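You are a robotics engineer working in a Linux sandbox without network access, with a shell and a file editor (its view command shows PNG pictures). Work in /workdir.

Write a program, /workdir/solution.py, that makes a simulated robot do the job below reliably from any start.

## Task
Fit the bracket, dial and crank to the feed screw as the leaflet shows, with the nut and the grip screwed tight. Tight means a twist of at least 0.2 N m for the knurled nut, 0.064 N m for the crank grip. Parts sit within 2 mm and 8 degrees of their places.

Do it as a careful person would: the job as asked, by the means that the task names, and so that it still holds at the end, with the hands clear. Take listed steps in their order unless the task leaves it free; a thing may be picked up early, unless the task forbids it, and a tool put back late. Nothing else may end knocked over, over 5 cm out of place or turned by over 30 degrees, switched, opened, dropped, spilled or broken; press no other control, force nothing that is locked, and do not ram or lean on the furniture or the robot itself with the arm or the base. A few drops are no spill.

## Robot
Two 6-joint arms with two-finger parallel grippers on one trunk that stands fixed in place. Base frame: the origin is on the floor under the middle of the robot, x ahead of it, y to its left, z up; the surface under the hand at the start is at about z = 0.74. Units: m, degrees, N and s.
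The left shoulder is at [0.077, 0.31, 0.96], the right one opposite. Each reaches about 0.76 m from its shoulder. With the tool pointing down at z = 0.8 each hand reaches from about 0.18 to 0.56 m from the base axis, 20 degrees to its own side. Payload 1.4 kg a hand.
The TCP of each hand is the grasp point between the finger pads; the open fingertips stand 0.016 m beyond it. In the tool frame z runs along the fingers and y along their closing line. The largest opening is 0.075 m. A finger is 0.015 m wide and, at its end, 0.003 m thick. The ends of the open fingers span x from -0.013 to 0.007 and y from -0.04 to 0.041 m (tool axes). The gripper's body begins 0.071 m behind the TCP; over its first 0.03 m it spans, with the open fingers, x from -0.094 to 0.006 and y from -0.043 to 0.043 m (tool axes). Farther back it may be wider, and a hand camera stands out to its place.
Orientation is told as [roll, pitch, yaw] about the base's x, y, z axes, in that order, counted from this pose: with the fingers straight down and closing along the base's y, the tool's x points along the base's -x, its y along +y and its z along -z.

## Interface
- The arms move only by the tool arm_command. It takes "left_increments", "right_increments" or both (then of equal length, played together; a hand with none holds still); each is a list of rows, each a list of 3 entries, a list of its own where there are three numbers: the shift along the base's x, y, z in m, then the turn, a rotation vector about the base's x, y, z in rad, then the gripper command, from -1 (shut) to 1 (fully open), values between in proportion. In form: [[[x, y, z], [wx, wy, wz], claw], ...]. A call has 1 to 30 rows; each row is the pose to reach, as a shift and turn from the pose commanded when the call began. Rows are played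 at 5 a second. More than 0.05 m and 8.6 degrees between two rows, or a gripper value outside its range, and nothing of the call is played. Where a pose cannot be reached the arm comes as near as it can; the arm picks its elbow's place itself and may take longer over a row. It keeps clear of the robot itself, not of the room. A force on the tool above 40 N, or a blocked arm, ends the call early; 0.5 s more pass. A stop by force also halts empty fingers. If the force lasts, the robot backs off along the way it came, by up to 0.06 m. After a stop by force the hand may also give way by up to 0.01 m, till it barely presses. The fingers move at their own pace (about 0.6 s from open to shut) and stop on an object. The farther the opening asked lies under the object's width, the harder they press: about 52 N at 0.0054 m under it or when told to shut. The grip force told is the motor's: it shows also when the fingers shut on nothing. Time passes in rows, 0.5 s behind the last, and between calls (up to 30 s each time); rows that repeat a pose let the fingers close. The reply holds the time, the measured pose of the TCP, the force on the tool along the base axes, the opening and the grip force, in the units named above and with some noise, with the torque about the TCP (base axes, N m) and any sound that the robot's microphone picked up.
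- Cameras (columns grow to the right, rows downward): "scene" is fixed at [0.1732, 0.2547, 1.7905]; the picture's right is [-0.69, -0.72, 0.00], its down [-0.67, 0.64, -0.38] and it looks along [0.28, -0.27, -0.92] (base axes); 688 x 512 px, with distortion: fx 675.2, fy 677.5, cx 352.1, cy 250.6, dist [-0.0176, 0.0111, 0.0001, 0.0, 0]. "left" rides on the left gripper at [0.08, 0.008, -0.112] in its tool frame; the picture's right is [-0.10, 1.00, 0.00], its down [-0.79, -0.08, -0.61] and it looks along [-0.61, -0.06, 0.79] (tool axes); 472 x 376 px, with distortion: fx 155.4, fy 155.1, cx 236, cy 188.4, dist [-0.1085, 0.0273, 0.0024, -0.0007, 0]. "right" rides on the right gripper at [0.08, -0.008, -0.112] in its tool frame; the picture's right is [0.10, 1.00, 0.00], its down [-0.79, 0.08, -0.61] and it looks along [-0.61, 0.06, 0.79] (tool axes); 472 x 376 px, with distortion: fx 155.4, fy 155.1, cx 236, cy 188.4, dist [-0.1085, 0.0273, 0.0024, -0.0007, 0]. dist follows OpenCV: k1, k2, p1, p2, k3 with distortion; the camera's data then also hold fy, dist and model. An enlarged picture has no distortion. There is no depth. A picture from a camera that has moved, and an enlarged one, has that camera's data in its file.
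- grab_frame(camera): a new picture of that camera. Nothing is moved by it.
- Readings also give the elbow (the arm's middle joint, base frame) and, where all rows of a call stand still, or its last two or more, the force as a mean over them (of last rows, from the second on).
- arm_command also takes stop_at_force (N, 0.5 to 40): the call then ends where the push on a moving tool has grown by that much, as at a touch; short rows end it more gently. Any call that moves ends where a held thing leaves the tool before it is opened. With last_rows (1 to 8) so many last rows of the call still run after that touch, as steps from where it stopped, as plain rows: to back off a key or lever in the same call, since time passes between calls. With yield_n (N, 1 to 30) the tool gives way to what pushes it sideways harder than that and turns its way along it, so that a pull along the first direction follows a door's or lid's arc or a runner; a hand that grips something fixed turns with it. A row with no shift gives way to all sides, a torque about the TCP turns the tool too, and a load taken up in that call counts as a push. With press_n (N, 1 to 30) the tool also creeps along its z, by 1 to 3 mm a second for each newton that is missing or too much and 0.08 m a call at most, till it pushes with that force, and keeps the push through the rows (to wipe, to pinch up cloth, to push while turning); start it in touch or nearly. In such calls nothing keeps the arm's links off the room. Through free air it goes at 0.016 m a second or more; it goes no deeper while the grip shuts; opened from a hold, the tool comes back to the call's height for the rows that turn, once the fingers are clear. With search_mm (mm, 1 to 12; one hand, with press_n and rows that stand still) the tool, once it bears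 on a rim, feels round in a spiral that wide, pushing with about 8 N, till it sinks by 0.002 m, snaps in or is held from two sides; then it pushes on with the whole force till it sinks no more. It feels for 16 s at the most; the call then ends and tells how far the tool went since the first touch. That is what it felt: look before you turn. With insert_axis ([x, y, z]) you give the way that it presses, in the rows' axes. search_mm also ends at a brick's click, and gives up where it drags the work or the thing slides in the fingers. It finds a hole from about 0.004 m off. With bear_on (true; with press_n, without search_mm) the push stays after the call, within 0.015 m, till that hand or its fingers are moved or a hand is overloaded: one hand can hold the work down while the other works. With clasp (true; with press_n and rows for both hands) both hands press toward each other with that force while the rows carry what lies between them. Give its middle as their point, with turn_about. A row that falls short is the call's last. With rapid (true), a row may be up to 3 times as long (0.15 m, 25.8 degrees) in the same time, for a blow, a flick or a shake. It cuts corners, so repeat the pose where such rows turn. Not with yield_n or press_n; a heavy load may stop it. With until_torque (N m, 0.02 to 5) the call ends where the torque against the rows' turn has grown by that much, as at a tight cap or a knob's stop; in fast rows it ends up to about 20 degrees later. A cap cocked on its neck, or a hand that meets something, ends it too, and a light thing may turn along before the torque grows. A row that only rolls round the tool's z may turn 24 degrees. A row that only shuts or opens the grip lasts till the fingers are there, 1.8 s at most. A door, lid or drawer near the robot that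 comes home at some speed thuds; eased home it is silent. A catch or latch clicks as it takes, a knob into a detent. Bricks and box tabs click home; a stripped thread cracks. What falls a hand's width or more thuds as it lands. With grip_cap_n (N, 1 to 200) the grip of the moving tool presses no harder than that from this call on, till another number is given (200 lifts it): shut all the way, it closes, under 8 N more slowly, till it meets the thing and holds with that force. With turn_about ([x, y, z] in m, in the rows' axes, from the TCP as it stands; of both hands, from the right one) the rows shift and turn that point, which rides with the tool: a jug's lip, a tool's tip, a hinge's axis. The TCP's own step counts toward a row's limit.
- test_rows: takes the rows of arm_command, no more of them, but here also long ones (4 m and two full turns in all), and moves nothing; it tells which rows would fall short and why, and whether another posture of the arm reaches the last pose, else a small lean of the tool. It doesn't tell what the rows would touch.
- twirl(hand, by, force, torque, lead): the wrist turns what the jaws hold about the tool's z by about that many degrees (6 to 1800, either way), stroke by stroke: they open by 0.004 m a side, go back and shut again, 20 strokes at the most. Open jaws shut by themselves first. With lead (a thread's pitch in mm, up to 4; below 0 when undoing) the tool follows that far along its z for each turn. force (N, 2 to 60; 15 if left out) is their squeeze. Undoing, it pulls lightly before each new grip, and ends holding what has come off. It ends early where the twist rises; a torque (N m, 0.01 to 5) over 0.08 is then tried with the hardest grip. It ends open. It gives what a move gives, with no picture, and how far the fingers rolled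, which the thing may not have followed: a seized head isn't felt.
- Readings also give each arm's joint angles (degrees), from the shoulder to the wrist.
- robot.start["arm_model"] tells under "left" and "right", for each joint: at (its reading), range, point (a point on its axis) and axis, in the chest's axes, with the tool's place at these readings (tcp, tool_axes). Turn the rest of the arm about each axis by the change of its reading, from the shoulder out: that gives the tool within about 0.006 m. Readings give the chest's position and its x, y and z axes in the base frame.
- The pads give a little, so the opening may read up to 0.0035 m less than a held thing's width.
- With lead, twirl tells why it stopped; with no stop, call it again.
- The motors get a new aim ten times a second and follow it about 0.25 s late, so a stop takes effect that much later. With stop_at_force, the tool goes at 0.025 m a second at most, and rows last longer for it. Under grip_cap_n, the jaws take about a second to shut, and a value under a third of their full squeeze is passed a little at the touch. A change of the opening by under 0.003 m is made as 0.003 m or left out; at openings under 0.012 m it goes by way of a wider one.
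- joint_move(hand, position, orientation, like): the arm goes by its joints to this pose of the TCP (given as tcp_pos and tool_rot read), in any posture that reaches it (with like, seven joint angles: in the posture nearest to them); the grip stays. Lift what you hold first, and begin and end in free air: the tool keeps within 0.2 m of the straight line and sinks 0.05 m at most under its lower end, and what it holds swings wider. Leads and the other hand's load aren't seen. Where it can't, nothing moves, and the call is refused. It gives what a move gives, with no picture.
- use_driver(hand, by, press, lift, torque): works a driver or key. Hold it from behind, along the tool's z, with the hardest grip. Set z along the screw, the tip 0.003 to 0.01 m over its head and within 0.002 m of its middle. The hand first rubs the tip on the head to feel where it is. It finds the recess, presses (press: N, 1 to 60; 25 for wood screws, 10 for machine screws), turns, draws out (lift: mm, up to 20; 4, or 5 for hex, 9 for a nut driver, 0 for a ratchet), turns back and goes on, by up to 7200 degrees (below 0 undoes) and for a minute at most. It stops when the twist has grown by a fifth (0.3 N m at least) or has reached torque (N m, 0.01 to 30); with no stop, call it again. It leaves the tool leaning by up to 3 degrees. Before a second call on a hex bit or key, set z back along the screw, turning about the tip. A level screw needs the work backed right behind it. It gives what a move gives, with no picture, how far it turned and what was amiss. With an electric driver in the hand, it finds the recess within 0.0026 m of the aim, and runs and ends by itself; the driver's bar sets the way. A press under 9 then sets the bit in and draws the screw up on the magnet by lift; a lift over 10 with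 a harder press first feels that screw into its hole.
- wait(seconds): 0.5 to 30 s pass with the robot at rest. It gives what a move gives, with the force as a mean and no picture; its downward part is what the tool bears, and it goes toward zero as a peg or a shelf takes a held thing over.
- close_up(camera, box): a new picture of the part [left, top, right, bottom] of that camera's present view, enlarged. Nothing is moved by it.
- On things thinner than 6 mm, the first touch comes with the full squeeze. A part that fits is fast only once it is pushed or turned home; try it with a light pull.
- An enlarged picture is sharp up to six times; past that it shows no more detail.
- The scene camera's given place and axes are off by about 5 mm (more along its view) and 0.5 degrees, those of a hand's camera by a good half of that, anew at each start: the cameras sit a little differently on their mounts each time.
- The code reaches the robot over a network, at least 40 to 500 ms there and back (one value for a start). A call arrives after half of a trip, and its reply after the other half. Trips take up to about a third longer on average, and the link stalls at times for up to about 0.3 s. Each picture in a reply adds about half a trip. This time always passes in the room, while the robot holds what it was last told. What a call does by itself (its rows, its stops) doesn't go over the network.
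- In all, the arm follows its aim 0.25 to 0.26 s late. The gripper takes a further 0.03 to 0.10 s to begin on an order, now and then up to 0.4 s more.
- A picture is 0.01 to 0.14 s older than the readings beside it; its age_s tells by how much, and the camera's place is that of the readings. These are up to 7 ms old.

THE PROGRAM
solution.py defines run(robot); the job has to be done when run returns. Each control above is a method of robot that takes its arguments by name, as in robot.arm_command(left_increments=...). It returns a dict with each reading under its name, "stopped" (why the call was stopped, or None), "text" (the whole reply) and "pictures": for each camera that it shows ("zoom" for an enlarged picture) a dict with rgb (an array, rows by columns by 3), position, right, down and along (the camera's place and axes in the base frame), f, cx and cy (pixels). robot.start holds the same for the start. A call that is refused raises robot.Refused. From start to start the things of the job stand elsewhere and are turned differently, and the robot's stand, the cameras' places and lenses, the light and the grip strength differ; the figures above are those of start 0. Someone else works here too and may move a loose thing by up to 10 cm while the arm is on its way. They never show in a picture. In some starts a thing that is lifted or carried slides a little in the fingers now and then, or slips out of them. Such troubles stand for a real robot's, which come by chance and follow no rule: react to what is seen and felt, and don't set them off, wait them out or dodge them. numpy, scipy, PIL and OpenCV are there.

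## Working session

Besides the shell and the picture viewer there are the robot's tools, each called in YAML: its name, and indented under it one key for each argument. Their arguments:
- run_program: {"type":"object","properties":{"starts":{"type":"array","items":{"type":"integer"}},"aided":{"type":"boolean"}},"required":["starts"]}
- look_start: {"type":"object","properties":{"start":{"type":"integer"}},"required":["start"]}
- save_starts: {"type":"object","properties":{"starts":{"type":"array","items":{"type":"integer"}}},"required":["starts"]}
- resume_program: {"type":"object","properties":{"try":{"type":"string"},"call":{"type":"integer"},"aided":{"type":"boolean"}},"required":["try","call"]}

Start 0 reads:
time: 0.0
left_tcp_pos: [0.2704, 0.4434, 1.0059]
left_tool_rot: [0.4, 0.5, 0.5]
left_force: [0.4, 0.6, 0.0]
left_moment: [0.01, -0.03, 0.02]
left_grip_width: 0.075
left_grasp_force: 0.1
left_joint angles: [-29.2, 4.8, 0.0, 93.8, 81.6, 90.6, -28.6]
left_elbow: [0.0968, 0.3202, 1.2228]
right_tcp_pos: [0.2935, -0.1588, 1.0079]
right_tool_rot: [0.5, -0.1, 0.4]
right_force: [-0.1, -0.4, 0.3]
right_moment: [0.0, 0.03, 0.0]
right_grip_width: 0.075
right_grasp_force: 0.1
right_joint angles: [26.8, 8.6, 0.0, 89.0, 82.1, 89.5, 26.3]
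right_elbow: [0.1129, -0.273, 1.221]
chest position: [0.0001, -0.0, 0.9599]
chest axes: [[1.0, -0.0004, 0.0], [0.0004, 1.0, 0.0], [0.0, 0.0, 1.0]]
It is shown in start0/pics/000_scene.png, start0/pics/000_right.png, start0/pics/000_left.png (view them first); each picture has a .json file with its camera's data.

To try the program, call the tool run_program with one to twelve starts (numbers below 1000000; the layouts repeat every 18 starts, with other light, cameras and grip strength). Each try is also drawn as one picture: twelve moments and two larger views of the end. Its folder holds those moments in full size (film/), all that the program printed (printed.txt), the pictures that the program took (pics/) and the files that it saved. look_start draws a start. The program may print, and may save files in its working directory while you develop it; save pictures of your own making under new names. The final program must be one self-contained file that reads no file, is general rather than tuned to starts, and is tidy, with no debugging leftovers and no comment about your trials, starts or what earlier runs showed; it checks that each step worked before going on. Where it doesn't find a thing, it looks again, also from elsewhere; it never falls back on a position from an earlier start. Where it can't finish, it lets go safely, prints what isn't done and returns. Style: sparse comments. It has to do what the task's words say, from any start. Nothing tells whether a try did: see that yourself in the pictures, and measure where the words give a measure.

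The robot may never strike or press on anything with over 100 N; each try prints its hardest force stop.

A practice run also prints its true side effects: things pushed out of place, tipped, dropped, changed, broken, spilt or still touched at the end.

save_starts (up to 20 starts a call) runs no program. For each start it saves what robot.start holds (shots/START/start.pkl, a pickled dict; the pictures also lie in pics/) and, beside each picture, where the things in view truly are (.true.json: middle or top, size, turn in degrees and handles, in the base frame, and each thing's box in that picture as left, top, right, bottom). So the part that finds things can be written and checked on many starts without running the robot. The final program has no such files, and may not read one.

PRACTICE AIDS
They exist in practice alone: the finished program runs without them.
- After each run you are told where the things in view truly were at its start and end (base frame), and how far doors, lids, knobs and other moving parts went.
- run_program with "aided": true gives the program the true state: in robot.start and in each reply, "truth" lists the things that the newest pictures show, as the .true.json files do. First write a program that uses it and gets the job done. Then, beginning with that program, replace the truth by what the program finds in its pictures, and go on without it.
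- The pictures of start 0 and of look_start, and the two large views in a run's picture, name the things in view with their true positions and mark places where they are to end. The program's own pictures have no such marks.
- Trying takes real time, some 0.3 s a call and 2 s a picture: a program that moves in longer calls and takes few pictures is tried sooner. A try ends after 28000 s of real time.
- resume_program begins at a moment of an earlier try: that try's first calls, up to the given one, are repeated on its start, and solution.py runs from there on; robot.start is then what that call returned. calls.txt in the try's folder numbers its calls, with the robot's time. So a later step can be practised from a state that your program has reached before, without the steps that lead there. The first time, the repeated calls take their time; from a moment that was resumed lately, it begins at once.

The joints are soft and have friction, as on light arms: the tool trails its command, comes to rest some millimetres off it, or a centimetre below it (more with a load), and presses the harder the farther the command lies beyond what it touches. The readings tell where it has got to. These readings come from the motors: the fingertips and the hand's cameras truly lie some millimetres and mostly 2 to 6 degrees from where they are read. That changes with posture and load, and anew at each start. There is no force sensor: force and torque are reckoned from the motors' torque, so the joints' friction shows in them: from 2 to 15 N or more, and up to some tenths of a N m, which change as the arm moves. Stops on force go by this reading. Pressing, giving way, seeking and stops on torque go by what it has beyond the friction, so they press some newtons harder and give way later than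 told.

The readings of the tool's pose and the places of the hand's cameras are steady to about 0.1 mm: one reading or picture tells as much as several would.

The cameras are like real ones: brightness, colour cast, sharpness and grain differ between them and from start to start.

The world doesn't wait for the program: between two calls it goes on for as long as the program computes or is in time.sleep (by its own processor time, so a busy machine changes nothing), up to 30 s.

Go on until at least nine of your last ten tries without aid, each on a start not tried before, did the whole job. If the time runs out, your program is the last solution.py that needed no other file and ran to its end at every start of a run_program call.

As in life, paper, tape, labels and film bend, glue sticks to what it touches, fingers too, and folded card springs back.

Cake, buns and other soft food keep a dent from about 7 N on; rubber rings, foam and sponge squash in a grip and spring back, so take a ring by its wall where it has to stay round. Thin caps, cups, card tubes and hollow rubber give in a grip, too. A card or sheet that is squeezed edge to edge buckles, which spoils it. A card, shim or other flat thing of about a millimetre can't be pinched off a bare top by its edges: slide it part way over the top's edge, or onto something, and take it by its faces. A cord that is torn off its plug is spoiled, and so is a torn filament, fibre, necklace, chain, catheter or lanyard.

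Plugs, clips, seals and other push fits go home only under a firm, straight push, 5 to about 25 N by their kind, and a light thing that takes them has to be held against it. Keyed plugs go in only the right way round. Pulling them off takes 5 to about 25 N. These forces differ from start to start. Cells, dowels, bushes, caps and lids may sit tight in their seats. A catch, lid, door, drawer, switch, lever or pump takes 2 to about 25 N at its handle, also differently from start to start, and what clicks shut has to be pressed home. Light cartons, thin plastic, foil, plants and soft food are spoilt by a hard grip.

```bash
cd /workdir; ls -laR . | head -60; cat start0/pics/*.json; nproc; free -g; python3 -V
```

```text
.:
total 16
drwxr-xr-x  4 agent agent 4096 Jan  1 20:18 .
drwxr-xr-x 22 root  root  4096 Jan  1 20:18 ..
drwxr-xr-x  2 agent agent 4096 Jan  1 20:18 pics
drwxr-xr-x  3 agent agent 4096 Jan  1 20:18 start0

./pics:
total 8
drwxr-xr-x 2 agent agent 4096 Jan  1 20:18 .
drwxr-xr-x 4 agent agent 4096 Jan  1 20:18 ..

./start0:
total 12
drwxr-xr-x 3 agent agent 4096 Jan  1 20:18 .
drwxr-xr-x 4 agent agent 4096 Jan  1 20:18 ..
drwxr-xr-x 2 agent agent 4096 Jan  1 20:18 pics

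./start0/pics:
total 1036
drwxr-xr-x 2 agent agent   4096 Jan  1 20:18 .
drwxr-xr-x 3 agent agent   4096 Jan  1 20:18 ..
-rw-r--r-- 1 agent agent    276 Jan  1  1970 000_left.json
-rw-r--r-- 1 agent agent 287516 Jan  1  1970 000_left.png
-rw-r--r-- 1 agent agent    278 Jan  1  1970 000_right.json
-rw-r--r-- 1 agent agent 224486 Jan  1  1970 000_right.png
-rw-r--r-- 1 agent agent    274 Jan  1  1970 000_scene.json
-rw-r--r-- 1 agent agent 522511 Jan  1  1970 000_scene.png
{"position": [0.1908, 0.4504, 1.119], "right": [0.0887, 0.9961, 0.0053], "down": [0.7936, -0.0739, 0.6039], "along": [0.6019, -0.0494, -0.797], "f": 155.4, "cx": 236.0, "cy": 188.4, "fy": 155.1, "dist": [-0.1085, 0.0273, 0.0024, -0.0007, 0], "model": "radial", "age_s": 0.023}{"position": [0.2126, -0.1687, 1.1198], "right": [-0.1045, 0.9945, 0.0087], "down": [0.7861, 0.0773, 0.6133], "along": [0.6092, 0.0709, -0.7898], "f": 155.4, "cx": 236.0, "cy": 188.4, "fy": 155.1, "dist": [-0.1085, 0.0273, 0.0024, -0.0007, 0], "model": "radial", "age_s": 0.043}{"position": [0.1732, 0.2547, 1.7905], "right": [-0.6926, -0.7213, 0.0], "down": [-0.6659, 0.6395, -0.3842], "along": [0.2771, -0.2661, -0.9233], "f": 675.2, "cx": 352.1, "cy": 250.6, "fy": 677.5, "dist": [-0.0176, 0.0111, 0.0001, 0.0, 0], "model": "radial", "age_s": 0.052}2
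               total        used        free      shared  buff/cache   available
Mem:               3           0           3           0           0           3
Swap:              0           0           0
Python 3.13.15
```

View /workdir/start0/pics/000_scene.png

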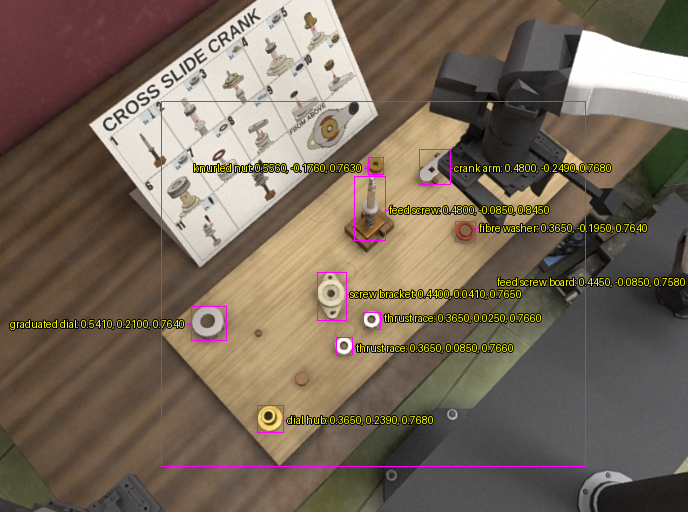

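View /workdir/start0/pics/000_right.png

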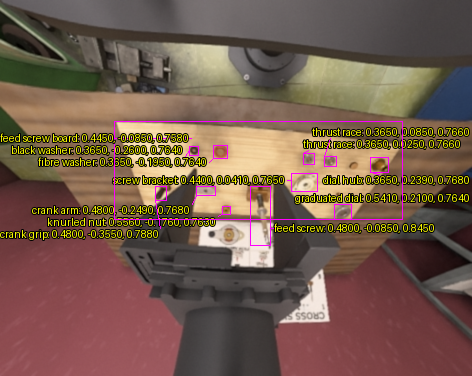

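View /workdir/start0/pics/000_left.png

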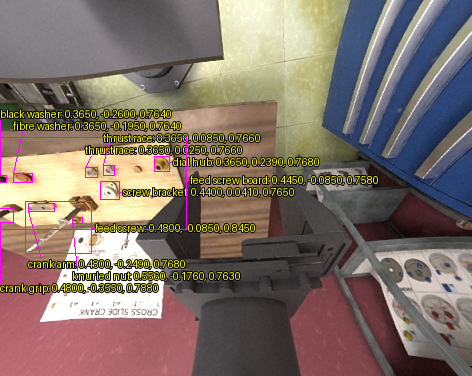

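```bash
cd /workdir; cat > solution.py <<'E'
import numpy as np
from PIL import Image
def run(robot):
    s=robot.start
    print({k:v for k,v in s.items() if k not in('pictures',)})
    for i,b in enumerate([[80,0,390,280],[90,90,220,220],[150,40,280,170],[230,0,360,130],[140,150,270,280],[200,90,330,220],[270,50,400,180],[320,150,420,260],[290,255,400,365],[170,280,320,440],[400,130,500,250]]):
        r=robot.close_up(camera='scene',box=b)
        print(r['text'], r['pictures']['zoom']['rgb'].shape)
E
```

```text
(no output)
```

run_program:
  starts: [0]
  aided: true

```text
start 0: the program ran to its end; ended at 2 s after 11 calls; force stops 0; side effects: none; picture: runs/001_start0/film.png
truly, at the start (base frame, m): thrust race middle [0.365, 0.025, 0.766], turned -90.0 degrees; thrust race middle [0.365, 0.085, 0.766], turned -90.0 degrees; screw bracket middle [0.44, 0.041, 0.765], turned 139.0 degrees; dial hub middle [0.365, 0.239, 0.768], turned -8.0 degrees; graduated dial middle [0.541, 0.21, 0.764], turned -85.0 degrees; fibre washer middle [0.365, -0.195, 0.764], turned -90.0 degrees; crank arm middle [0.48, -0.249, 0.768], turned -90.0 degrees; black washer middle [0.365, -0.26, 0.764], turned -90.0 degrees; knurled nut middle [0.556, -0.176, 0.763], turned -171.0 degrees; crank grip middle [0.48, -0.355, 0.788], turned -90.0 degrees; feed screw middle [0.48, -0.085, 0.845], turned -90.0 degrees; feed screw board middle [0.445, -0.085, 0.758], turned -90.0 degrees
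truly, at the end (base frame, m): thrust race middle [0.365, 0.025, 0.766], turned -90.0 degrees; thrust race middle [0.365, 0.085, 0.766], turned -90.0 degrees; screw bracket middle [0.44, 0.041, 0.765], turned 139.0 degrees; dial hub middle [0.365, 0.239, 0.768], turned -8.0 degrees; graduated dial middle [0.541, 0.21, 0.764], turned -85.0 degrees; fibre washer middle [0.365, -0.195, 0.764], turned -90.0 degrees; crank arm middle [0.48, -0.249, 0.768], turned -90.0 degrees; black washer middle [0.365, -0.26, 0.764], turned -90.0 degrees; knurled nut middle [0.556, -0.176, 0.763], turned -171.0 degrees; crank grip middle [0.48, -0.355, 0.788], turned -90.0 degrees; feed screw middle [0.48, -0.085, 0.845], turned -90.0 degrees; feed screw board middle [0.445, -0.085, 0.758], turned -90.0 degrees
], 'size': [0.018, 0.018, 0.058], 'yaw': -90.0, 'tilt': 0, 'foot_top_z': [0.759, 0.817]}, {'name': 'feed screw', 'centre': [0.48, -0.085, 0.845], 'size': [0.044, 0.032, 0.181], 'yaw': -90.0, 'tilt': 0, 'foot_top_z': [0.755, 0.936]}, {'name': 'feed screw board', 'centre': [0.445, -0.085, 0.758], 'size': [0.72, 0.28, 0.037], 'yaw': -90.0, 'tilt': 0, 'foot_top_z': [0.74, 0.777]}], 'arm_model': {'left': {'at': [-29.16, 4.79, 0.01, 93.83, 81.65, 90.62, -28.59], 'range': [[-148.0, 173.0], [-88.0, 118.0], [0.0, 0.0], [2.0, 175.0], [-88.0, 88.0], [2.0, 178.0], [-118.0, 118.0]], 'point': [[0.06, 0.3, -0.0409], [0.0775, 0.3097, 0.0], [0.0775, 0.3097, 0.0], [0.0967, 0.3205, 0.2631], [0.3161, 0.4429, 0.2857], [0.3503, 0.462, 0.2115], [0.3155, 0.443, 0.1764]], 'axis': [[0.0, 0.0, -1.0], [-0.4872, 0.8733, 0.0], [0.0, 0.0, 0.0], [-0.4872, 0.8733, 0.0], [-0.4872, 0.8733, 0.0], [0.8733, 0.4872, -0.0045], [0.0092, -0.0072, 0.9999]], 'slides': [False, False, False, False, False, False, False], 'tcp':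 [0.2703, 0.4435, 0.0458], 'tool_axes': [[-0.9999, -0.0099, 0.0091], [-0.0098, 0.9999, 0.0073], [-0.0092, 0.0072, -0.9999]]}, 'right': {'at': [26.81, 8.61, 0.0, 88.95, 82.13, 89.54, 26.35], 'range': [[-148.0, 173.0], [-88.0, 118.0], [0.0, 0.0], [2.0, 175.0], [-88.0, 88.0], [2.0, 178.0], [-118.0, 118.0]], 'point': [[0.06, -0.3, -0.0409], [0.0778, -0.291, 0.0], [0.0778, -0.291, 0.0], [0.1131, -0.2731, 0.261], [0.3369, -0.16, 0.2882], [0.3725, -0.142, 0.2145], [0.3373, -0.1595, 0.1789]], 'axis': [[0.0, 0.0, 1.0], [-0.451, 0.8925, 0.0], [0.0, 0.0, 0.0], [-0.451, 0.8925, 0.0], [-0.451, 0.8925, 0.0], [-0.8925, -0.451, -0.0054], [0.0012, 0.0096, -1.0]], 'slides': [False, False, False, False, False, False, False], 'tcp': [0.2935, -0.1586, 0.0479], 'tool_axes': [[-1.0, -0.0081, -0.0012], [-0.0081, 0.9999, 0.0096], [0.0012, 0.0096, -1.0]]}}}
1.82 times; it has an f, cx and cy of its own (510, 688, 3)
3.92 times; it has an f, cx and cy of its own (510, 688, 3)
3.92 times; it has an f, cx and cy of its own (510, 688, 3)
3.92 times; it has an f, cx and cy of its own (510, 688, 3)
3.93 times; it has an f, cx and cy of its own (510, 688, 3)
3.93 times; it has an f, cx and cy of its own (510, 688, 3)
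3.92 times; it has an f, cx and cy of its own (510, 688, 3)
4.65 times; it has an f, cx and cy of its own (510, 688, 3)
4.65 times; it has an f, cx and cy of its own (510, 688, 3)
3.19 times; it has an f, cx and cy of its own (510, 688, 3)
4.25 times; it has an f, cx and cy of its own (510, 688, 3)
```

save_starts:
  starts: [0,1,2,3,4,5,6,7,8,9,10,11,12,13,14,15,16,17]

```text
shots/0: start.pkl, pics/000_scene.true.json, pics/000_right.true.json, pics/000_left.true.json
shots/1: start.pkl, pics/000_scene.true.json, pics/000_right.true.json, pics/000_left.true.json
shots/2: start.pkl, pics/000_scene.true.json, pics/000_right.true.json, pics/000_left.true.json
shots/3: start.pkl, pics/000_scene.true.json, pics/000_right.true.json, pics/000_left.true.json
shots/4: start.pkl, pics/000_scene.true.json, pics/000_right.true.json, pics/000_left.true.json
shots/5: start.pkl, pics/000_scene.true.json, pics/000_right.true.json, pics/000_left.true.json
shots/6: start.pkl, pics/000_scene.true.json, pics/000_right.true.json, pics/000_left.true.json
shots/7: start.pkl, pics/000_scene.true.json, pics/000_right.true.json, pics/000_left.true.json
shots/8: start.pkl, pics/000_scene.true.json, pics/000_right.true.json, pics/000_left.true.json
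shots/9: start.pkl, pics/000_scene.true.json, pics/000_right.true.json, pics/000_left.true.json
shots/10: start.pkl, pics/000_scene.true.json, pics/000_right.true.json, pics/000_left.true.json
shots/11: start.pkl, pics/000_scene.true.json, pics/000_right.true.json, pics/000_left.true.json
shots/12: start.pkl, pics/000_scene.true.json, pics/000_right.true.json, pics/000_left.true.json
shots/13: start.pkl, pics/000_scene.true.json, pics/000_right.true.json, pics/000_left.true.json
shots/14: start.pkl, pics/000_scene.true.json, pics/000_right.true.json, pics/000_left.true.json
shots/15: start.pkl, pics/000_scene.true.json, pics/000_right.true.json, pics/000_left.true.json
shots/16: start.pkl, pics/000_scene.true.json, pics/000_right.true.json, pics/000_left.true.json
shots/17: start.pkl, pics/000_scene.true.json, pics/000_right.true.json, pics/000_left.true.json
```

```bash
cd /workdir; ls -R runs/001_start0 shots/0; cat runs/001_start0/printed.txt | head -c 6000; echo; cat shots/0/pics/000_scene.true.json
```

```text
runs/001_start0:
calls.txt
film
film.png
pics
printed.txt
solution.py

runs/001_start0/film:
00_0s.png
01_0s.png
02_0s.png
03_0s.png
04_0s.png
05_0s.png
06_2s.png
07_2s.png
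08_2s.png
09_2s.png
10_2s.png
11_2s.png

runs/001_start0/pics:
000_left.json
000_left.png
000_right.json
000_right.png
000_scene.json
000_scene.png
001_zoom.json
001_zoom.png
002_zoom.json
002_zoom.png
003_zoom.json
003_zoom.png
004_zoom.json
004_zoom.png
005_zoom.json
005_zoom.png
006_zoom.json
006_zoom.png
007_zoom.json
007_zoom.png
008_zoom.json
008_zoom.png
009_zoom.json
009_zoom.png
010_zoom.json
010_zoom.png
011_zoom.json
011_zoom.png

shots/0:
pics
start.pkl

shots/0/pics:
000_left.json
000_left.png
000_left.true.json
000_right.json
000_right.png
000_right.true.json
000_scene.json
000_scene.png
000_scene.true.json
{'stopped': None, 'text': 'time: 0.0\nleft_tcp_pos: [0.2704, 0.4434, 1.0059]\nleft_tool_rot: [0.4, 0.5, 0.5]\nleft_force: [0.4, 0.6, 0.0]\nleft_moment: [0.01, -0.03, 0.02]\nleft_grip_width: 0.075\nleft_grasp_force: 0.1\nleft_joint angles: [-29.2, 4.8, 0.0, 93.8, 81.6, 90.6, -28.6]\nleft_elbow: [0.0968, 0.3202, 1.2228]\nright_tcp_pos: [0.2935, -0.1588, 1.0079]\nright_tool_rot: [0.5, -0.1, 0.4]\nright_force: [-0.1, -0.4, 0.3]\nright_moment: [0.0, 0.03, 0.0]\nright_grip_width: 0.075\nright_grasp_force: 0.1\nright_joint angles: [26.8, 8.6, 0.0, 89.0, 82.1, 89.5, 26.3]\nright_elbow: [0.1129, -0.273, 1.221]\nchest position: [0.0001, -0.0, 0.9599]\nchest axes: [[1.0, -0.0004, 0.0], [0.0004, 1.0, 0.0], [0.0, 0.0, 1.0]]', 'time': 0.0, 'left_tcp_pos': [0.2704, 0.4434, 1.0059], 'left_tool_rot': [0.4, 0.5, 0.5], 'left_force': [0.4, 0.6, 0.0], 'left_moment': [0.01, -0.03, 0.02], 'left_grip_width': 0.075, 'left_grasp_force': 0.1, 'left_joint angles': [-29.2, 4.8, 0.0, 93.8, 81.6, 90.6, -28.6], 'left_elbow': [0.0968, 0.3202, 1.2228], 'right_tcp_pos': [0.2935, -0.1588, 1.0079], 'right_tool_rot': [0.5, -0.1, 0.4], 'right_force': [-0.1, -0.4, 0.3], 'right_moment': [0.0, 0.03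, 0.0], 'right_grip_width': 0.075, 'right_grasp_force': 0.1, 'right_joint angles': [26.8, 8.6, 0.0, 89.0, 82.1, 89.5, 26.3], 'right_elbow': [0.1129, -0.273, 1.221], 'chest position': [0.0001, -0.0, 0.9599], 'chest axes': [[1.0, -0.0004, 0.0], [0.0004, 1.0, 0.0], [0.0, 0.0, 1.0]], 'truth': [{'name': 'thrust race', 'centre': [0.365, 0.025, 0.766], 'size': [0.026, 0.026, 0.009], 'yaw': -90.0, 'tilt': 0, 'foot_top_z': [0.762, 0.771]}, {'name': 'thrust race', 'centre': [0.365, 0.085, 0.766], 'size': [0.026, 0.026, 0.009], 'yaw': -90.0, 'tilt': 0, 'foot_top_z': [0.762, 0.771]}, {'name': 'screw bracket', 'centre': [0.44, 0.041, 0.765], 'size': [0.077, 0.046, 0.02], 'yaw': 139.0, 'tilt': 0, 'foot_top_z': [0.755, 0.775]}, {'name': 'dial hub', 'centre': [0.365, 0.239, 0.768], 'size': [0.038, 0.038, 0.026], 'yaw': -8.0, 'tilt': 0, 'foot_top_z': [0.755, 0.781]}, {'name': 'graduated dial', 'centre': [0.541, 0.21, 0.764], 'size': [0.05, 0.05, 0.018], 'yaw': -85.0, 'tilt': 0, 'foot_top_z': [0.755, 0.773]}, {'name': 'fibre washer', 'centre': [0.365, -0.195, 0.764], 'size': [0.034, 0.034, 0.004], 'yaw': -90.0, 'tilt': 0, 'foot_top_z': [0.762, 0.766]}, {'name': 'crank arm', 'centre': [0.48, -0.249, 0.768], 'size': [0.079, 0.024, 0.012], 'yaw': -90.0, 'tilt': 0, 'foot_top_z': [0.762, 0.774]}, {'name': 'black washer', 'centre': [0.365, -0.26, 0.764], 'size': [0.022, 0.022, 0.004], 'yaw': -90.0, 'tilt': 0, 'foot_top_z': [0.762, 0.766]}, {'name': 'knurled nut', 'centre': [0.556, -0.176, 0.763], 'size': [0.026, 0.026, 0.015], 'yaw': -171.0, 'tilt': 0, 'foot_top_z': [0.755, 0.77]}, {'name': 'crank grip', 'centre': [0.48, -0.355, 0.788], 'size': [0.018, 0.018, 0.058], 'yaw': -90.0, 'tilt': 0, 'foot_top_z': [0.759, 0.817]}, {'name': 'feed screw', 'centre': [0.48, -0.085, 0.845], 'size': [0.044, 0.032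, 0.181], 'yaw': -90.0, 'tilt': 0, 'foot_top_z': [0.755, 0.936]}, {'name': 'feed screw board', 'centre': [0.445, -0.085, 0.758], 'size': [0.72, 0.28, 0.037], 'yaw': -90.0, 'tilt': 0, 'foot_top_z': [0.74, 0.777]}], 'arm_model': {'left': {'at': [-29.16, 4.79, 0.01, 93.83, 81.65, 90.62, -28.59], 'range': [[-148.0, 173.0], [-88.0, 118.0], [0.0, 0.0], [2.0, 175.0], [-88.0, 88.0], [2.0, 178.0], [-118.0, 118.0]], 'point': [[0.06, 0.3, -0.0409], [0.0775, 0.3097, 0.0], [0.0775, 0.3097, 0.0], [0.0967, 0.3205, 0.2631], [0.3161, 0.4429, 0.2857], [0.3503, 0.462, 0.2115], [0.3155, 0.443, 0.1764]], 'axis': [[0.0, 0.0, -1.0], [-0.4872, 0.8733, 0.0], [0.0, 0.0, 0.0], [-0.4872, 0.8733, 0.0], [-0.4872, 0.8733, 0.0], [0.8733, 0.4872, -0.0045], [0.0092, -0.0072, 0.9999]], 'slides': [False, False, False, False, False, False, False], 'tcp': [0.2703, 0.4435, 0.0458], 'tool_axes': [[-0.9999, -0.0099, 0.0091], [-0.0098, 0.9999, 0.0073], [-0.0092, 0.0072, -0.9999]]}, 'right': {'at': [26.81, 8.61, 0.0, 88.95, 82.13, 89.54, 26.35], 'range': [[-148.0, 173.0], [-88.0, 118.0], [0.0, 0.0], [2.0, 175.0], [-88.0, 88.0], [2.0, 178.0], [-118.0, 118.0]], 'point': [[0.06, -0.3, -0.0409], [0.0778, -0.291, 0.0], [0.0778, -0.291, 0.0], [0.1131, -0.2731, 0.261], [0.3369, -0.16, 0.2882], [0.3725, -0.142, 0.2145], [0.3373, -0.1595, 0.1789]], 'axis': [[0.0, 0.0, 1.0], [-0.451, 0.8925, 0.0], [0.0, 0.0, 0.0], [-0.451, 0.8925, 0.0], [-0.451, 0.8925, 0.0], [-0.8925, -0.451, -0.0054], [0.0012, 0.0096, -1.0]], 'slides': [False, False, False, False, False, False, False], 'tcp': [0.2935, -0.1586, 0.0479], 'tool_axes': [[-1.0, -0.0081, -0.0012], [-0.0081, 0.9999, 0.0096], [0.0012, 0.0096, -1.0]]}}}
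1.82 times; it has an f, cx and cy of its own (510, 688, 3)
3.92 times; it has an f, cx and cy of its own (510, 688, 3)
3.92 times; it has an f, cx and cy of its own (510, 688, 3)
3.92 times; it has an f, cx and cy of its own (510, 688, 3)
3.93 times; it has an f, cx and cy of its own (510, 688, 3)
3.93 times; it has an f, cx and cy of its own (510, 688, 3)
3.92 times; it has an f, cx and cy of its own (510, 688, 3)
4.65 times; it has an f, cx and cy of its own (510, 688, 3)
4.65 times; it has an f, cx and cy of its own (510, 688, 3)
3.19 times; it has an f, cx and cy of its own (510, 688, 3)
4.25 times; it has an f, cx and cy of its own (510, 688, 3)

{"time_s": 0.0, "things": [{"name": "thrust race", "centre": [0.365, 0.025, 0.766], "size": [0.026, 0.026, 0.009], "yaw": -90.0, "tilt": 0, "foot_top_z": [0.762, 0.771], "box": [363, 312, 380, 329]}, {"name": "thrust race", "centre": [0.365, 0.085, 0.766], "size": [0.026, 0.026, 0.009], "yaw": -90.0, "tilt": 0, "foot_top_z": [0.762, 0.771], "box": [336, 337, 352, 355]}, {"name": "screw bracket", "centre": [0.44, 0.041, 0.765], "size": [0.077, 0.046, 0.02], "yaw": 139.0, "tilt": 0, "foot_top_z": [0.755, 0.775], "box": [317, 272, 346, 320]}, {"name": "dial hub", "centre": [0.365, 0.239, 0.768], "size": [0.038, 0.038, 0.026], "yaw": -8.0, "tilt": 0, "foot_top_z": [0.755, 0.781], "box": [257, 405, 283, 432]}, {"name": "graduated dial", "centre": [0.541, 0.21, 0.764], "size": [0.05, 0.05, 0.018], "yaw": -85.0, "tilt": 0, "foot_top_z": [0.755, 0.773], "box": [191, 306, 226, 340]}, {"name": "fibre washer", "centre": [0.365, -0.195, 0.764], "size": [0.034, 0.034, 0.004], "yaw": -90.0, "tilt": 0, "foot_top_z": [0.762, 0.766], "box": [455, 221, 475, 241]}, {"name": "crank arm", "centre": [0.48, -0.249, 0.768], "size": [0.079, 0.024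, 0.012], "yaw": -90.0, "tilt": 0, "foot_top_z": [0.762, 0.774], "box": [419, 149, 450, 184]}, {"name": "black washer", "centre": [0.365, -0.26, 0.764], "size": [0.022, 0.022, 0.004], "yaw": -90.0, "tilt": 0, "foot_top_z": [0.762, 0.766]}, {"name": "knurled nut", "centre": [0.556, -0.176, 0.763], "size": [0.026, 0.026, 0.015], "yaw": -171.0, "tilt": 0, "foot_top_z": [0.755, 0.77], "box": [368, 157, 383, 174]}, {"name": "crank grip", "centre": [0.48, -0.355, 0.788], "size": [0.018, 0.018, 0.058], "yaw": -90.0, "tilt": 0, "foot_top_z": [0.759, 0.817]}, {"name": "feed screw", "centre": [0.48, -0.085, 0.845], "size": [0.044, 0.032, 0.181], "yaw": -90.0, "tilt": 0, "foot_top_z": [0.755, 0.936], "box": [354, 176, 385, 240]}, {"name": "feed screw board", "centre": [0.445, -0.085, 0.758], "size": [0.72, 0.28, 0.037], "yaw": -90.0, "tilt": 0, "foot_top_z": [0.74, 0.777], "box": [161, 101, 585, 466]}]}
```

View /workdir/runs/001_start0/pics/001_zoom.png

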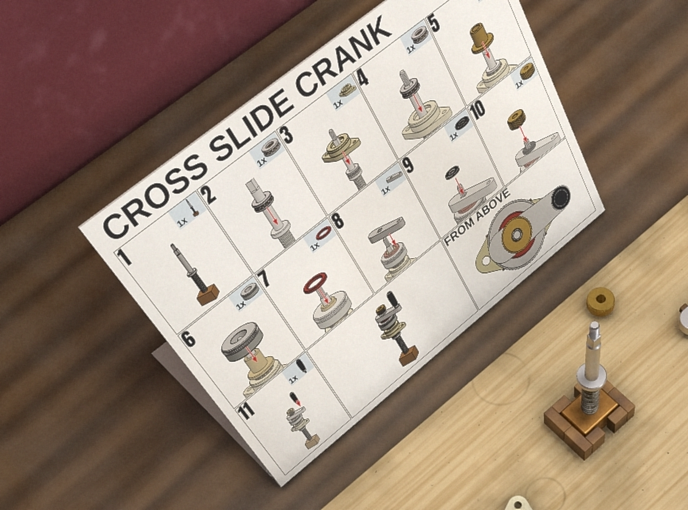

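View /workdir/runs/001_start0/pics/002_zoom.png

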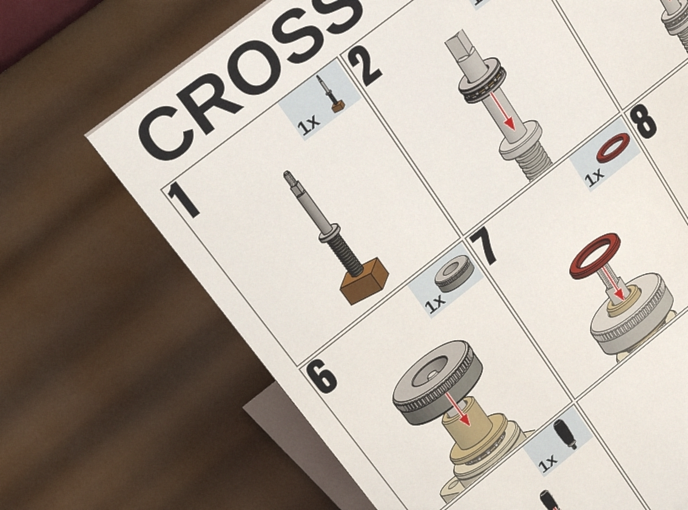

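View /workdir/runs/001_start0/pics/003_zoom.png

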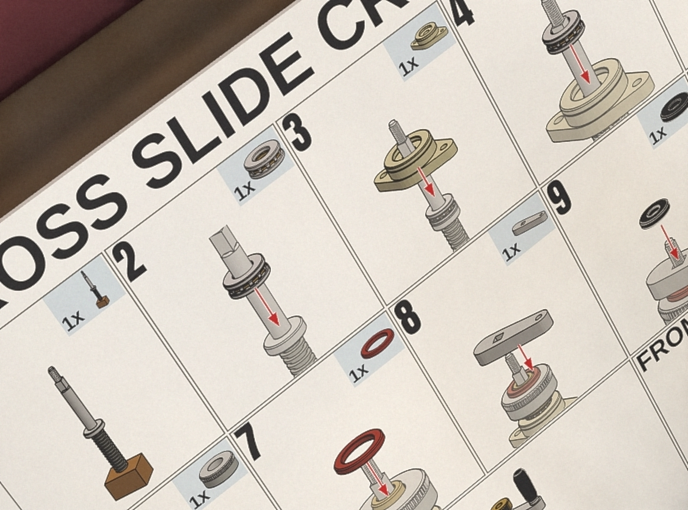

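View /workdir/runs/001_start0/pics/004_zoom.png

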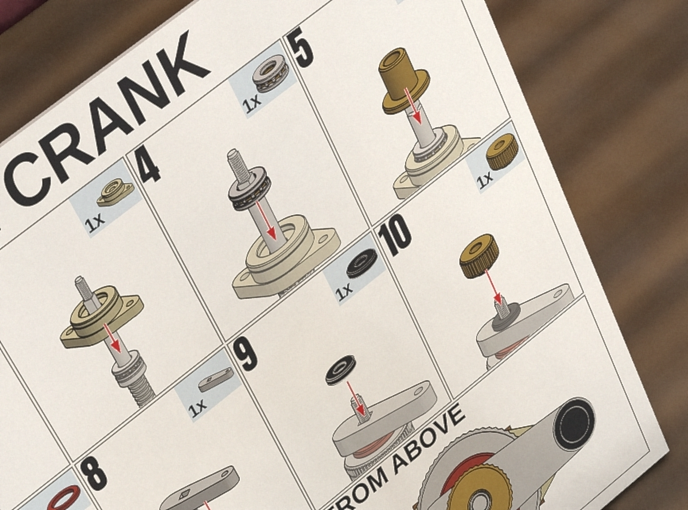

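View /workdir/runs/001_start0/pics/005_zoom.png

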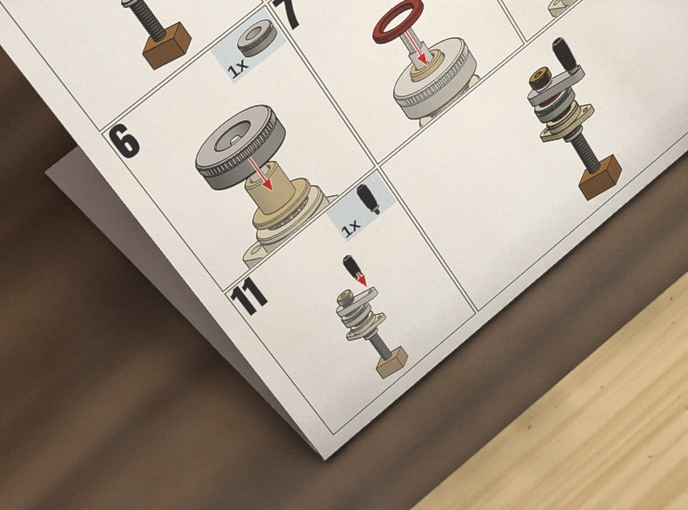

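View /workdir/runs/001_start0/pics/007_zoom.png

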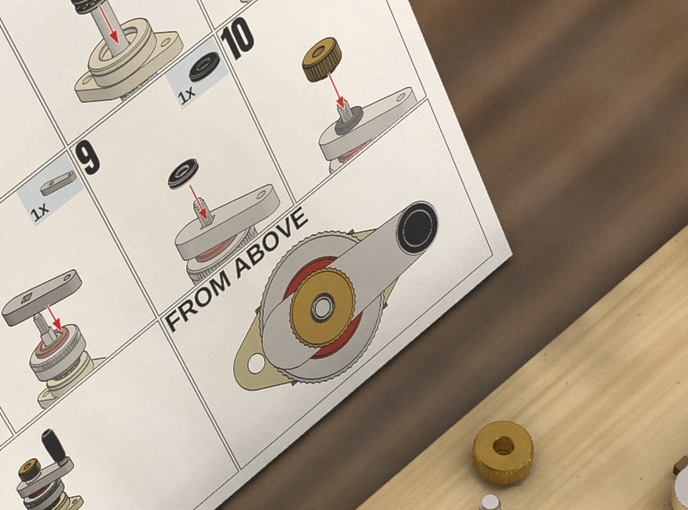

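View /workdir/runs/001_start0/pics/008_zoom.png

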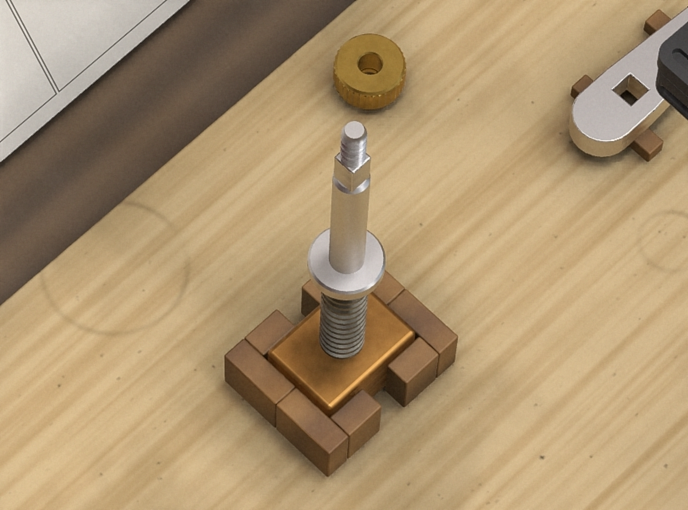

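View /workdir/runs/001_start0/film.png

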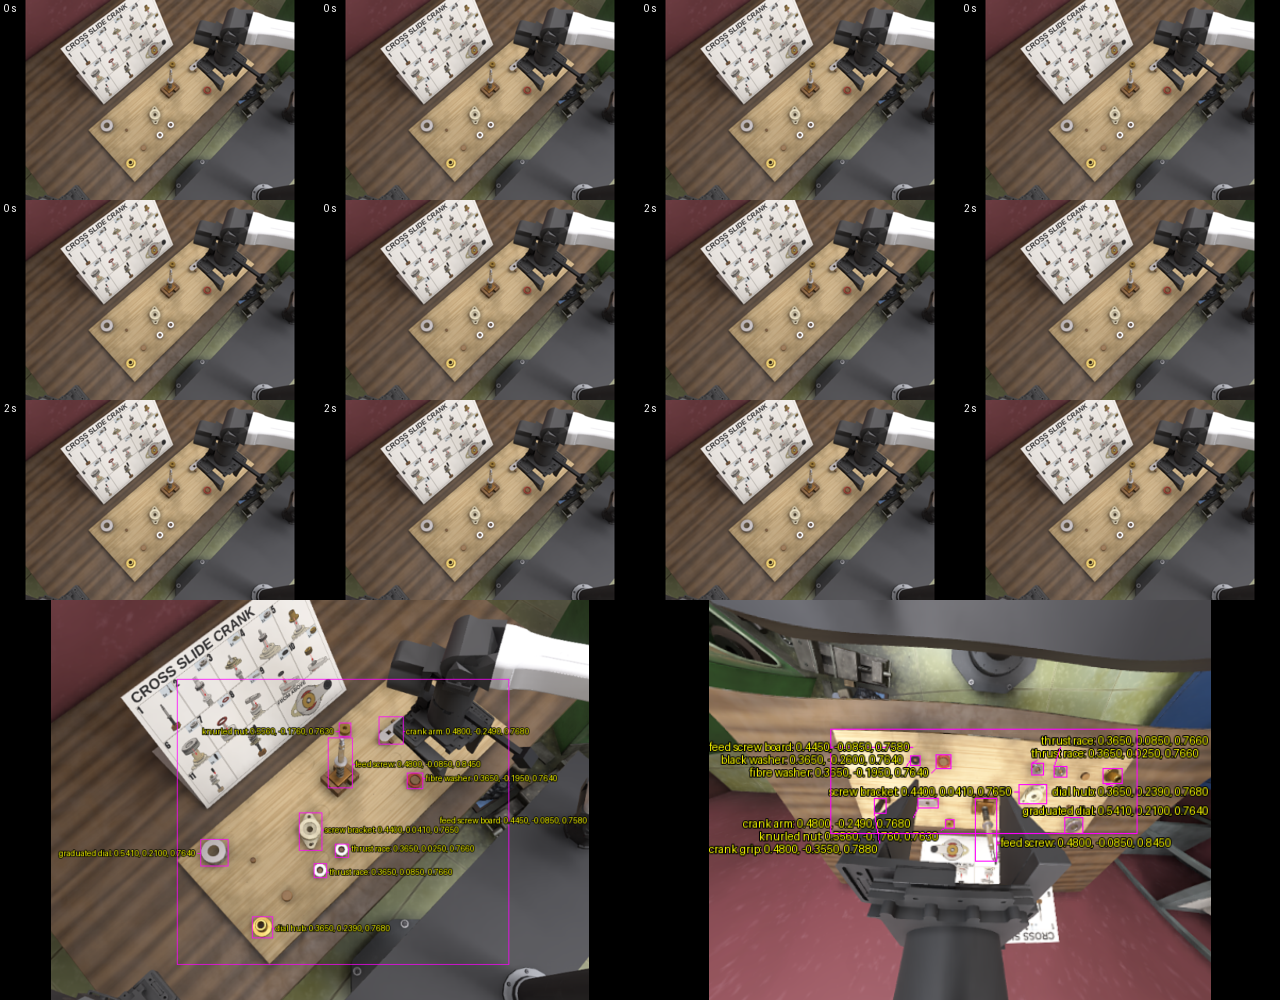

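```bash
cd /workdir; cat > show_starts.py <<'E'
import json,pickle,numpy as np,glob
from PIL import Image
ims=[]
for s in range(18):
    T={}
    st=pickle.load(open(f'shots/{s}/start.pkl','rb'))
    seen=[]
    for c in ['scene','left','right']:
        for t in json.load(open(f'shots/{s}/pics/000_{c}.true.json'))['things']:
            k=(t['name'],tuple(t['centre']))
            if k not in seen: seen.append(k); T[k]=t
    p=st['pictures']['scene']
    print(s,'cam',np.round(p['position'],3),np.round(p['along'],2),p['f'],p['rgb'].shape,'L',st['left_tcp_pos'],'R',st['right_tcp_pos'], st['pictures']['left']['f'])
    print('   ',' | '.join(f"{t['name'].split()[-1] if 'washer' not in t['name'] else t['name'][:5]} {t['centre'][0]:.3f},{t['centre'][1]:.3f},{t['centre'][2]:.3f} {t['yaw']:.0f}" for t in T.values()))
    ims.append(Image.fromarray(p['rgb']).resize((516,384)))
for k in range(2):
    W=Image.new('RGB',(516*3,384*3))
    for i,im in enumerate(ims[9*k:9*k+9]): W.paste(im,(516*(i%3),384*(i//3)))
    W.save(f'pics/starts{k}.png')
E
python3 show_starts.py
```

```text
0 cam [0.173 0.255 1.79 ] [ 0.28 -0.27 -0.92] 675.2 (512, 688, 3) L [0.2704, 0.4434, 1.0059] R [0.2935, -0.1588, 1.0079] 155.4
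    race 0.365,0.025,0.766 -90 | race 0.365,0.085,0.766 -90 | bracket 0.440,0.041,0.765 139 | hub 0.365,0.239,0.768 -8 | dial 0.541,0.210,0.764 -85 | fibre 0.365,-0.195,0.764 -90 | arm 0.480,-0.249,0.768 -90 | black 0.365,-0.260,0.764 -90 | nut 0.556,-0.176,0.763 -171 | grip 0.480,-0.355,0.788 -90 | screw 0.480,-0.085,0.845 -90 | board 0.445,-0.085,0.758 -90
1 cam [0.119 0.697 1.495] [ 0.3  -0.57 -0.77] 675.2 (512, 688, 3) L [0.2904, 0.3097, 1.0075] R [0.4003, -0.3012, 0.8845] 155.4
    race 0.365,0.225,0.766 -90 | race 0.365,0.285,0.766 -90 | bracket 0.513,0.219,0.765 124 | hub 0.477,0.410,0.768 99 | dial 0.399,0.424,0.764 -19 | fibre 0.365,0.005,0.764 -90 | arm 0.480,-0.048,0.768 -90 | black 0.365,-0.060,0.764 -90 | nut 0.269,-0.056,0.747 57 | grip 0.480,-0.155,0.788 -90 | screw 0.480,0.115,0.845 -90 | board 0.445,0.115,0.758 -90
2 cam [0.34  0.823 1.439] [ 0.05 -0.82 -0.58] 656.9 (512, 688, 3) L [0.2508, 0.4715, 1.007] R [0.2673, -0.4489, 1.0064] 155.4
    race 0.415,0.075,0.766 -90 | race 0.415,0.135,0.766 -90 | bracket 0.375,0.254,0.765 32 | hub 0.488,0.185,0.768 -91 | dial 0.512,0.283,0.764 -72 | fibre 0.415,-0.145,0.764 -90 | arm 0.530,-0.199,0.768 -90 | black 0.415,-0.210,0.764 -90 | nut 0.575,-0.221,0.763 -163 | grip 0.530,-0.305,0.788 -90
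3 cam [ 0.223 -0.544  1.711] [ 0.28  0.51 -0.82] 640.8 (512, 688, 3) L [0.27, 0.4443, 1.006] R [0.2466, -0.4747, 1.0065] 155.4
    race 0.415,0.025,0.766 -90 | race 0.415,0.085,0.766 -90 | bracket 0.596,0.159,0.765 15 | hub 0.435,0.239,0.768 -86 | dial 0.569,0.253,0.764 137 | fibre 0.415,-0.195,0.764 -90 | arm 0.530,-0.249,0.768 -90 | black 0.415,-0.260,0.764 -90 | nut 0.627,-0.343,0.763 -45 | grip 0.530,-0.355,0.788 -90
4 cam [ 0.128 -0.716  1.485] [ 0.38  0.66 -0.65] 675.2 (512, 688, 3) L [0.3096, 0.124, 1.0077] R [0.3073, -0.1336, 1.0074] 155.4
    race 0.365,0.025,0.766 -90 | race 0.365,0.085,0.766 -90 | bracket 0.309,0.186,0.765 -103 | hub 0.513,0.225,0.768 5 | dial 0.391,0.219,0.764 1 | fibre 0.365,-0.195,0.764 -90 | arm 0.480,-0.249,0.768 -90 | black 0.365,-0.260,0.764 -90 | nut 0.328,-0.062,0.763 -170 | grip 0.480,-0.355,0.788 -90 | screw 0.480,-0.085,0.845 -90 | board 0.445,-0.085,0.758 -90
5 cam [ 0.16  -0.629  1.615] [ 0.33  0.64 -0.69] 675.2 (512, 688, 3) L [0.2583, 0.4605, 1.0067] R [0.2628, -0.4626, 1.0069] 155.4
    race 0.465,0.125,0.766 -90 | race 0.465,0.185,0.766 -90 | bracket 0.439,0.032,0.765 53 | hub 0.626,0.231,0.768 -4 | dial 0.472,0.302,0.764 38 | fibre 0.465,-0.095,0.764 -90 | arm 0.580,-0.149,0.768 -90 | black 0.465,-0.160,0.764 -90 | nut 0.434,-0.309,0.763 101 | grip 0.580,-0.255,0.788 -90
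6 cam [-0.063 -0.689  1.112] [ 0.6   0.77 -0.22] 641.1 (512, 688, 3) L [0.3059, 0.1378, 1.0079] R [0.2875, -0.1704, 1.0078] 155.4
    race 0.415,0.075,0.766 -90 | race 0.415,0.135,0.766 -90 | bracket 0.406,-0.066,0.765 147 | hub 0.456,0.309,0.768 -88 | dial 0.425,0.215,0.764 -90 | fibre 0.415,-0.145,0.764 -90 | arm 0.530,-0.199,0.768 -90 | black 0.415,-0.210,0.764 -90 | nut 0.590,-0.174,0.763 -58 | grip 0.530,-0.305,0.788 -90 | screw 0.530,-0.035,0.845 -90 | board 0.495,-0.035,0.758 -90
7 cam [0.329 0.696 1.59 ] [ 0.17 -0.67 -0.72] 675.2 (512, 688, 3) L [0.2519, 0.4674, 1.0281] R [0.2647, -0.4502, 1.0064] 155.4
    race 0.415,0.075,0.766 -90 | race 0.415,0.135,0.766 -90 | bracket 0.547,0.067,0.765 -43 | hub 0.526,0.275,0.768 115 | dial 0.425,0.215,0.764 -90 | fibre 0.415,-0.145,0.764 -90 | arm 0.530,-0.199,0.768 -90 | black 0.415,-0.210,0.764 -90 | nut 0.419,0.003,0.763 -35 | grip 0.530,-0.305,0.788 -90
8 cam [-0.186 -0.707  1.856] [ 0.38  0.56 -0.74] 675.2 (512, 688, 3) L [0.3002, 0.1469, 1.0076] R [0.2724, -0.4384, 1.0051] 155.4
    race 0.365,0.125,0.766 -90 | race 0.365,0.185,0.766 -90 | bracket 0.478,0.185,0.765 -105 | hub 0.485,0.322,0.768 136 | dial 0.393,0.316,0.764 17 | fibre 0.365,-0.095,0.764 -90 | arm 0.480,-0.149,0.768 -90 | black 0.365,-0.160,0.764 -90 | nut 0.326,-0.239,0.763 38 | grip 0.480,-0.255,0.788 -90 | screw 0.480,0.015,0.845 -90 | board 0.445,0.015,0.758 -90
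9 cam [ 0.124 -0.456  1.699] [ 0.31  0.55 -0.77] 653.6 (512, 688, 3) L [0.3005, 0.2597, 1.0072] R [0.2923, -0.4055, 1.0054] 155.4
    race 0.415,0.225,0.766 -90 | race 0.415,0.285,0.766 -90 | bracket 0.600,0.297,0.765 -76 | hub 0.421,0.446,0.768 171 | dial 0.538,0.432,0.764 -28 | fibre 0.415,0.005,0.764 -90 | arm 0.530,-0.049,0.768 -90 | black 0.415,-0.060,0.764 -90 | nut 0.522,-0.208,0.763 63 | grip 0.530,-0.155,0.788 -90 | screw 0.530,0.115,0.845 -90 | board 0.495,0.115,0.758 -90
10 cam [ 0.338 -0.804  1.522] [ 0.16  0.68 -0.71] 527.6 (512, 688, 3) L [0.2867, 0.4173, 1.0042] R [0.2248, -0.5006, 1.0076] 155.4
    race 0.465,0.025,0.766 -90 | race 0.465,0.085,0.766 -90 | bracket 0.395,-0.065,0.761 95 | hub 0.599,0.207,0.768 -16 | dial 0.503,0.201,0.764 172 | fibre 0.465,-0.195,0.764 -90 | arm 0.580,-0.249,0.768 -90 | black 0.465,-0.260,0.764 -90 | nut 0.528,-0.477,0.747 59 | grip 0.580,-0.355,0.788 -90
11 cam [ 0.054 -0.065  1.815] [ 0.35 -0.03 -0.94] 610.9 (512, 688, 3) L [0.2507, 0.4699, 1.0055] R [0.2673, -0.4502, 1.006] 155.4
    race 0.415,0.025,0.766 -90 | race 0.415,0.085,0.766 -90 | bracket 0.380,0.252,0.765 77 | hub 0.547,0.222,0.768 -138 | dial 0.463,0.260,0.764 149 | fibre 0.415,-0.195,0.764 -90 | arm 0.530,-0.248,0.768 -90 | black 0.415,-0.260,0.764 -90 | nut 0.360,-0.071,0.763 -26 | grip 0.530,-0.355,0.788 -90
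12 cam [ 0.254 -0.783  1.239] [ 0.18  0.89 -0.41] 630.5 (512, 688, 3) L [0.3055, 0.1333, 1.0078] R [0.3105, -0.1272, 1.0079] 155.4
    race 0.365,0.075,0.766 -90 | race 0.365,0.135,0.766 -90 | bracket 0.537,0.079,0.765 -177 | hub 0.405,0.285,0.768 -80 | dial 0.375,0.215,0.764 -90 | fibre 0.365,-0.145,0.764 -90 | arm 0.480,-0.199,0.768 -90 | black 0.365,-0.210,0.764 -90 | nut 0.307,0.020,0.762 -23 | grip 0.480,-0.305,0.788 -90 | screw 0.480,-0.035,0.845 -90 | board 0.445,-0.035,0.758 -90 | leaflet 0.705,-0.101,0.873 -89
13 cam [ 0.232 -0.074  1.875] [ 0.17  0.13 -0.98] 553.3 (512, 688, 3) L [0.2673, 0.4533, 1.0061] R [0.2547, -0.4714, 1.0073] 155.4
    race 0.415,0.075,0.766 -90 | race 0.415,0.135,0.766 -90 | bracket 0.561,0.115,0.765 139 | hub 0.586,0.272,0.768 -50 | dial 0.455,0.283,0.764 78 | fibre 0.415,-0.145,0.764 -90 | arm 0.530,-0.199,0.768 -90 | black 0.415,-0.210,0.764 -90 | nut 0.461,-0.367,0.763 -1 | grip 0.530,-0.305,0.788 -90
14 cam [ 0.13  -0.101  1.856] [ 0.29  0.13 -0.95] 632.5 (512, 688, 3) L [0.3048, 0.2512, 1.0074] R [0.2928, -0.4058, 1.0052] 155.4
    race 0.365,0.175,0.766 -90 | race 0.365,0.235,0.766 -90 | bracket 0.559,0.353,0.765 -46 | hub 0.439,0.358,0.768 146 | dial 0.375,0.315,0.764 -90 | fibre 0.365,-0.045,0.764 -90 | arm 0.480,-0.099,0.768 -90 | black 0.365,-0.110,0.764 -90 | nut 0.421,-0.114,0.763 117 | grip 0.480,-0.205,0.788 -90 | screw 0.480,0.065,0.845 -90 | board 0.445,0.065,0.758 -90
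15 cam [ 0.231 -0.59   1.653] [ 0.19  0.61 -0.77] 627.4 (512, 688, 3) L [0.2525, 0.472, 1.0062] R [0.2689, -0.4528, 1.0071] 155.4
    race 0.415,0.125,0.766 -90 | race 0.415,0.185,0.766 -90 | bracket 0.501,0.137,0.765 89 | hub 0.564,0.316,0.768 175 | dial 0.455,0.325,0.764 162 | fibre 0.415,-0.095,0.764 -90 | arm 0.530,-0.149,0.768 -90 | black 0.415,-0.160,0.764 -90 | nut 0.526,-0.304,0.763 12 | grip 0.530,-0.255,0.788 -90
16 cam [ 0.17  -0.232  1.79 ] [ 0.24  0.36 -0.9 ] 675.2 (512, 688, 3) L [0.3248, 0.2913, 1.0307] R [0.2907, -0.41, 1.0052] 155.4
    race 0.415,0.175,0.766 -90 | race 0.415,0.235,0.766 -90 | bracket 0.341,0.200,0.759 120 | hub 0.573,0.318,0.768 104 | dial 0.416,0.375,0.764 24 | fibre 0.415,-0.045,0.764 -90 | arm 0.530,-0.099,0.768 -90 | black 0.415,-0.110,0.764 -90 | nut 0.595,-0.041,0.763 52 | grip 0.530,-0.205,0.788 -90 | screw 0.530,0.065,0.845 -90 | board 0.495,0.065,0.758 -90
17 cam [ 0.212 -0.72   1.238] [ 0.2   0.89 -0.41] 629.5 (512, 688, 3) L [0.2888, 0.171, 1.0326] R [0.26, -0.0873, 1.0076] 155.4
    race 0.365,0.125,0.766 -90 | race 0.365,0.185,0.766 -90 | bracket 0.289,0.012,0.761 -178 | hub 0.412,0.357,0.768 -13 | dial 0.501,0.294,0.764 -61 | fibre 0.365,-0.095,0.764 -90 | arm 0.480,-0.149,0.768 -90 | black 0.365,-0.160,0.764 -90 | nut 0.574,-0.165,0.763 148 | grip 0.480,-0.255,0.788 -90 | screw 0.480,0.015,0.845 -90 | board 0.445,0.015,0.758 -90
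```

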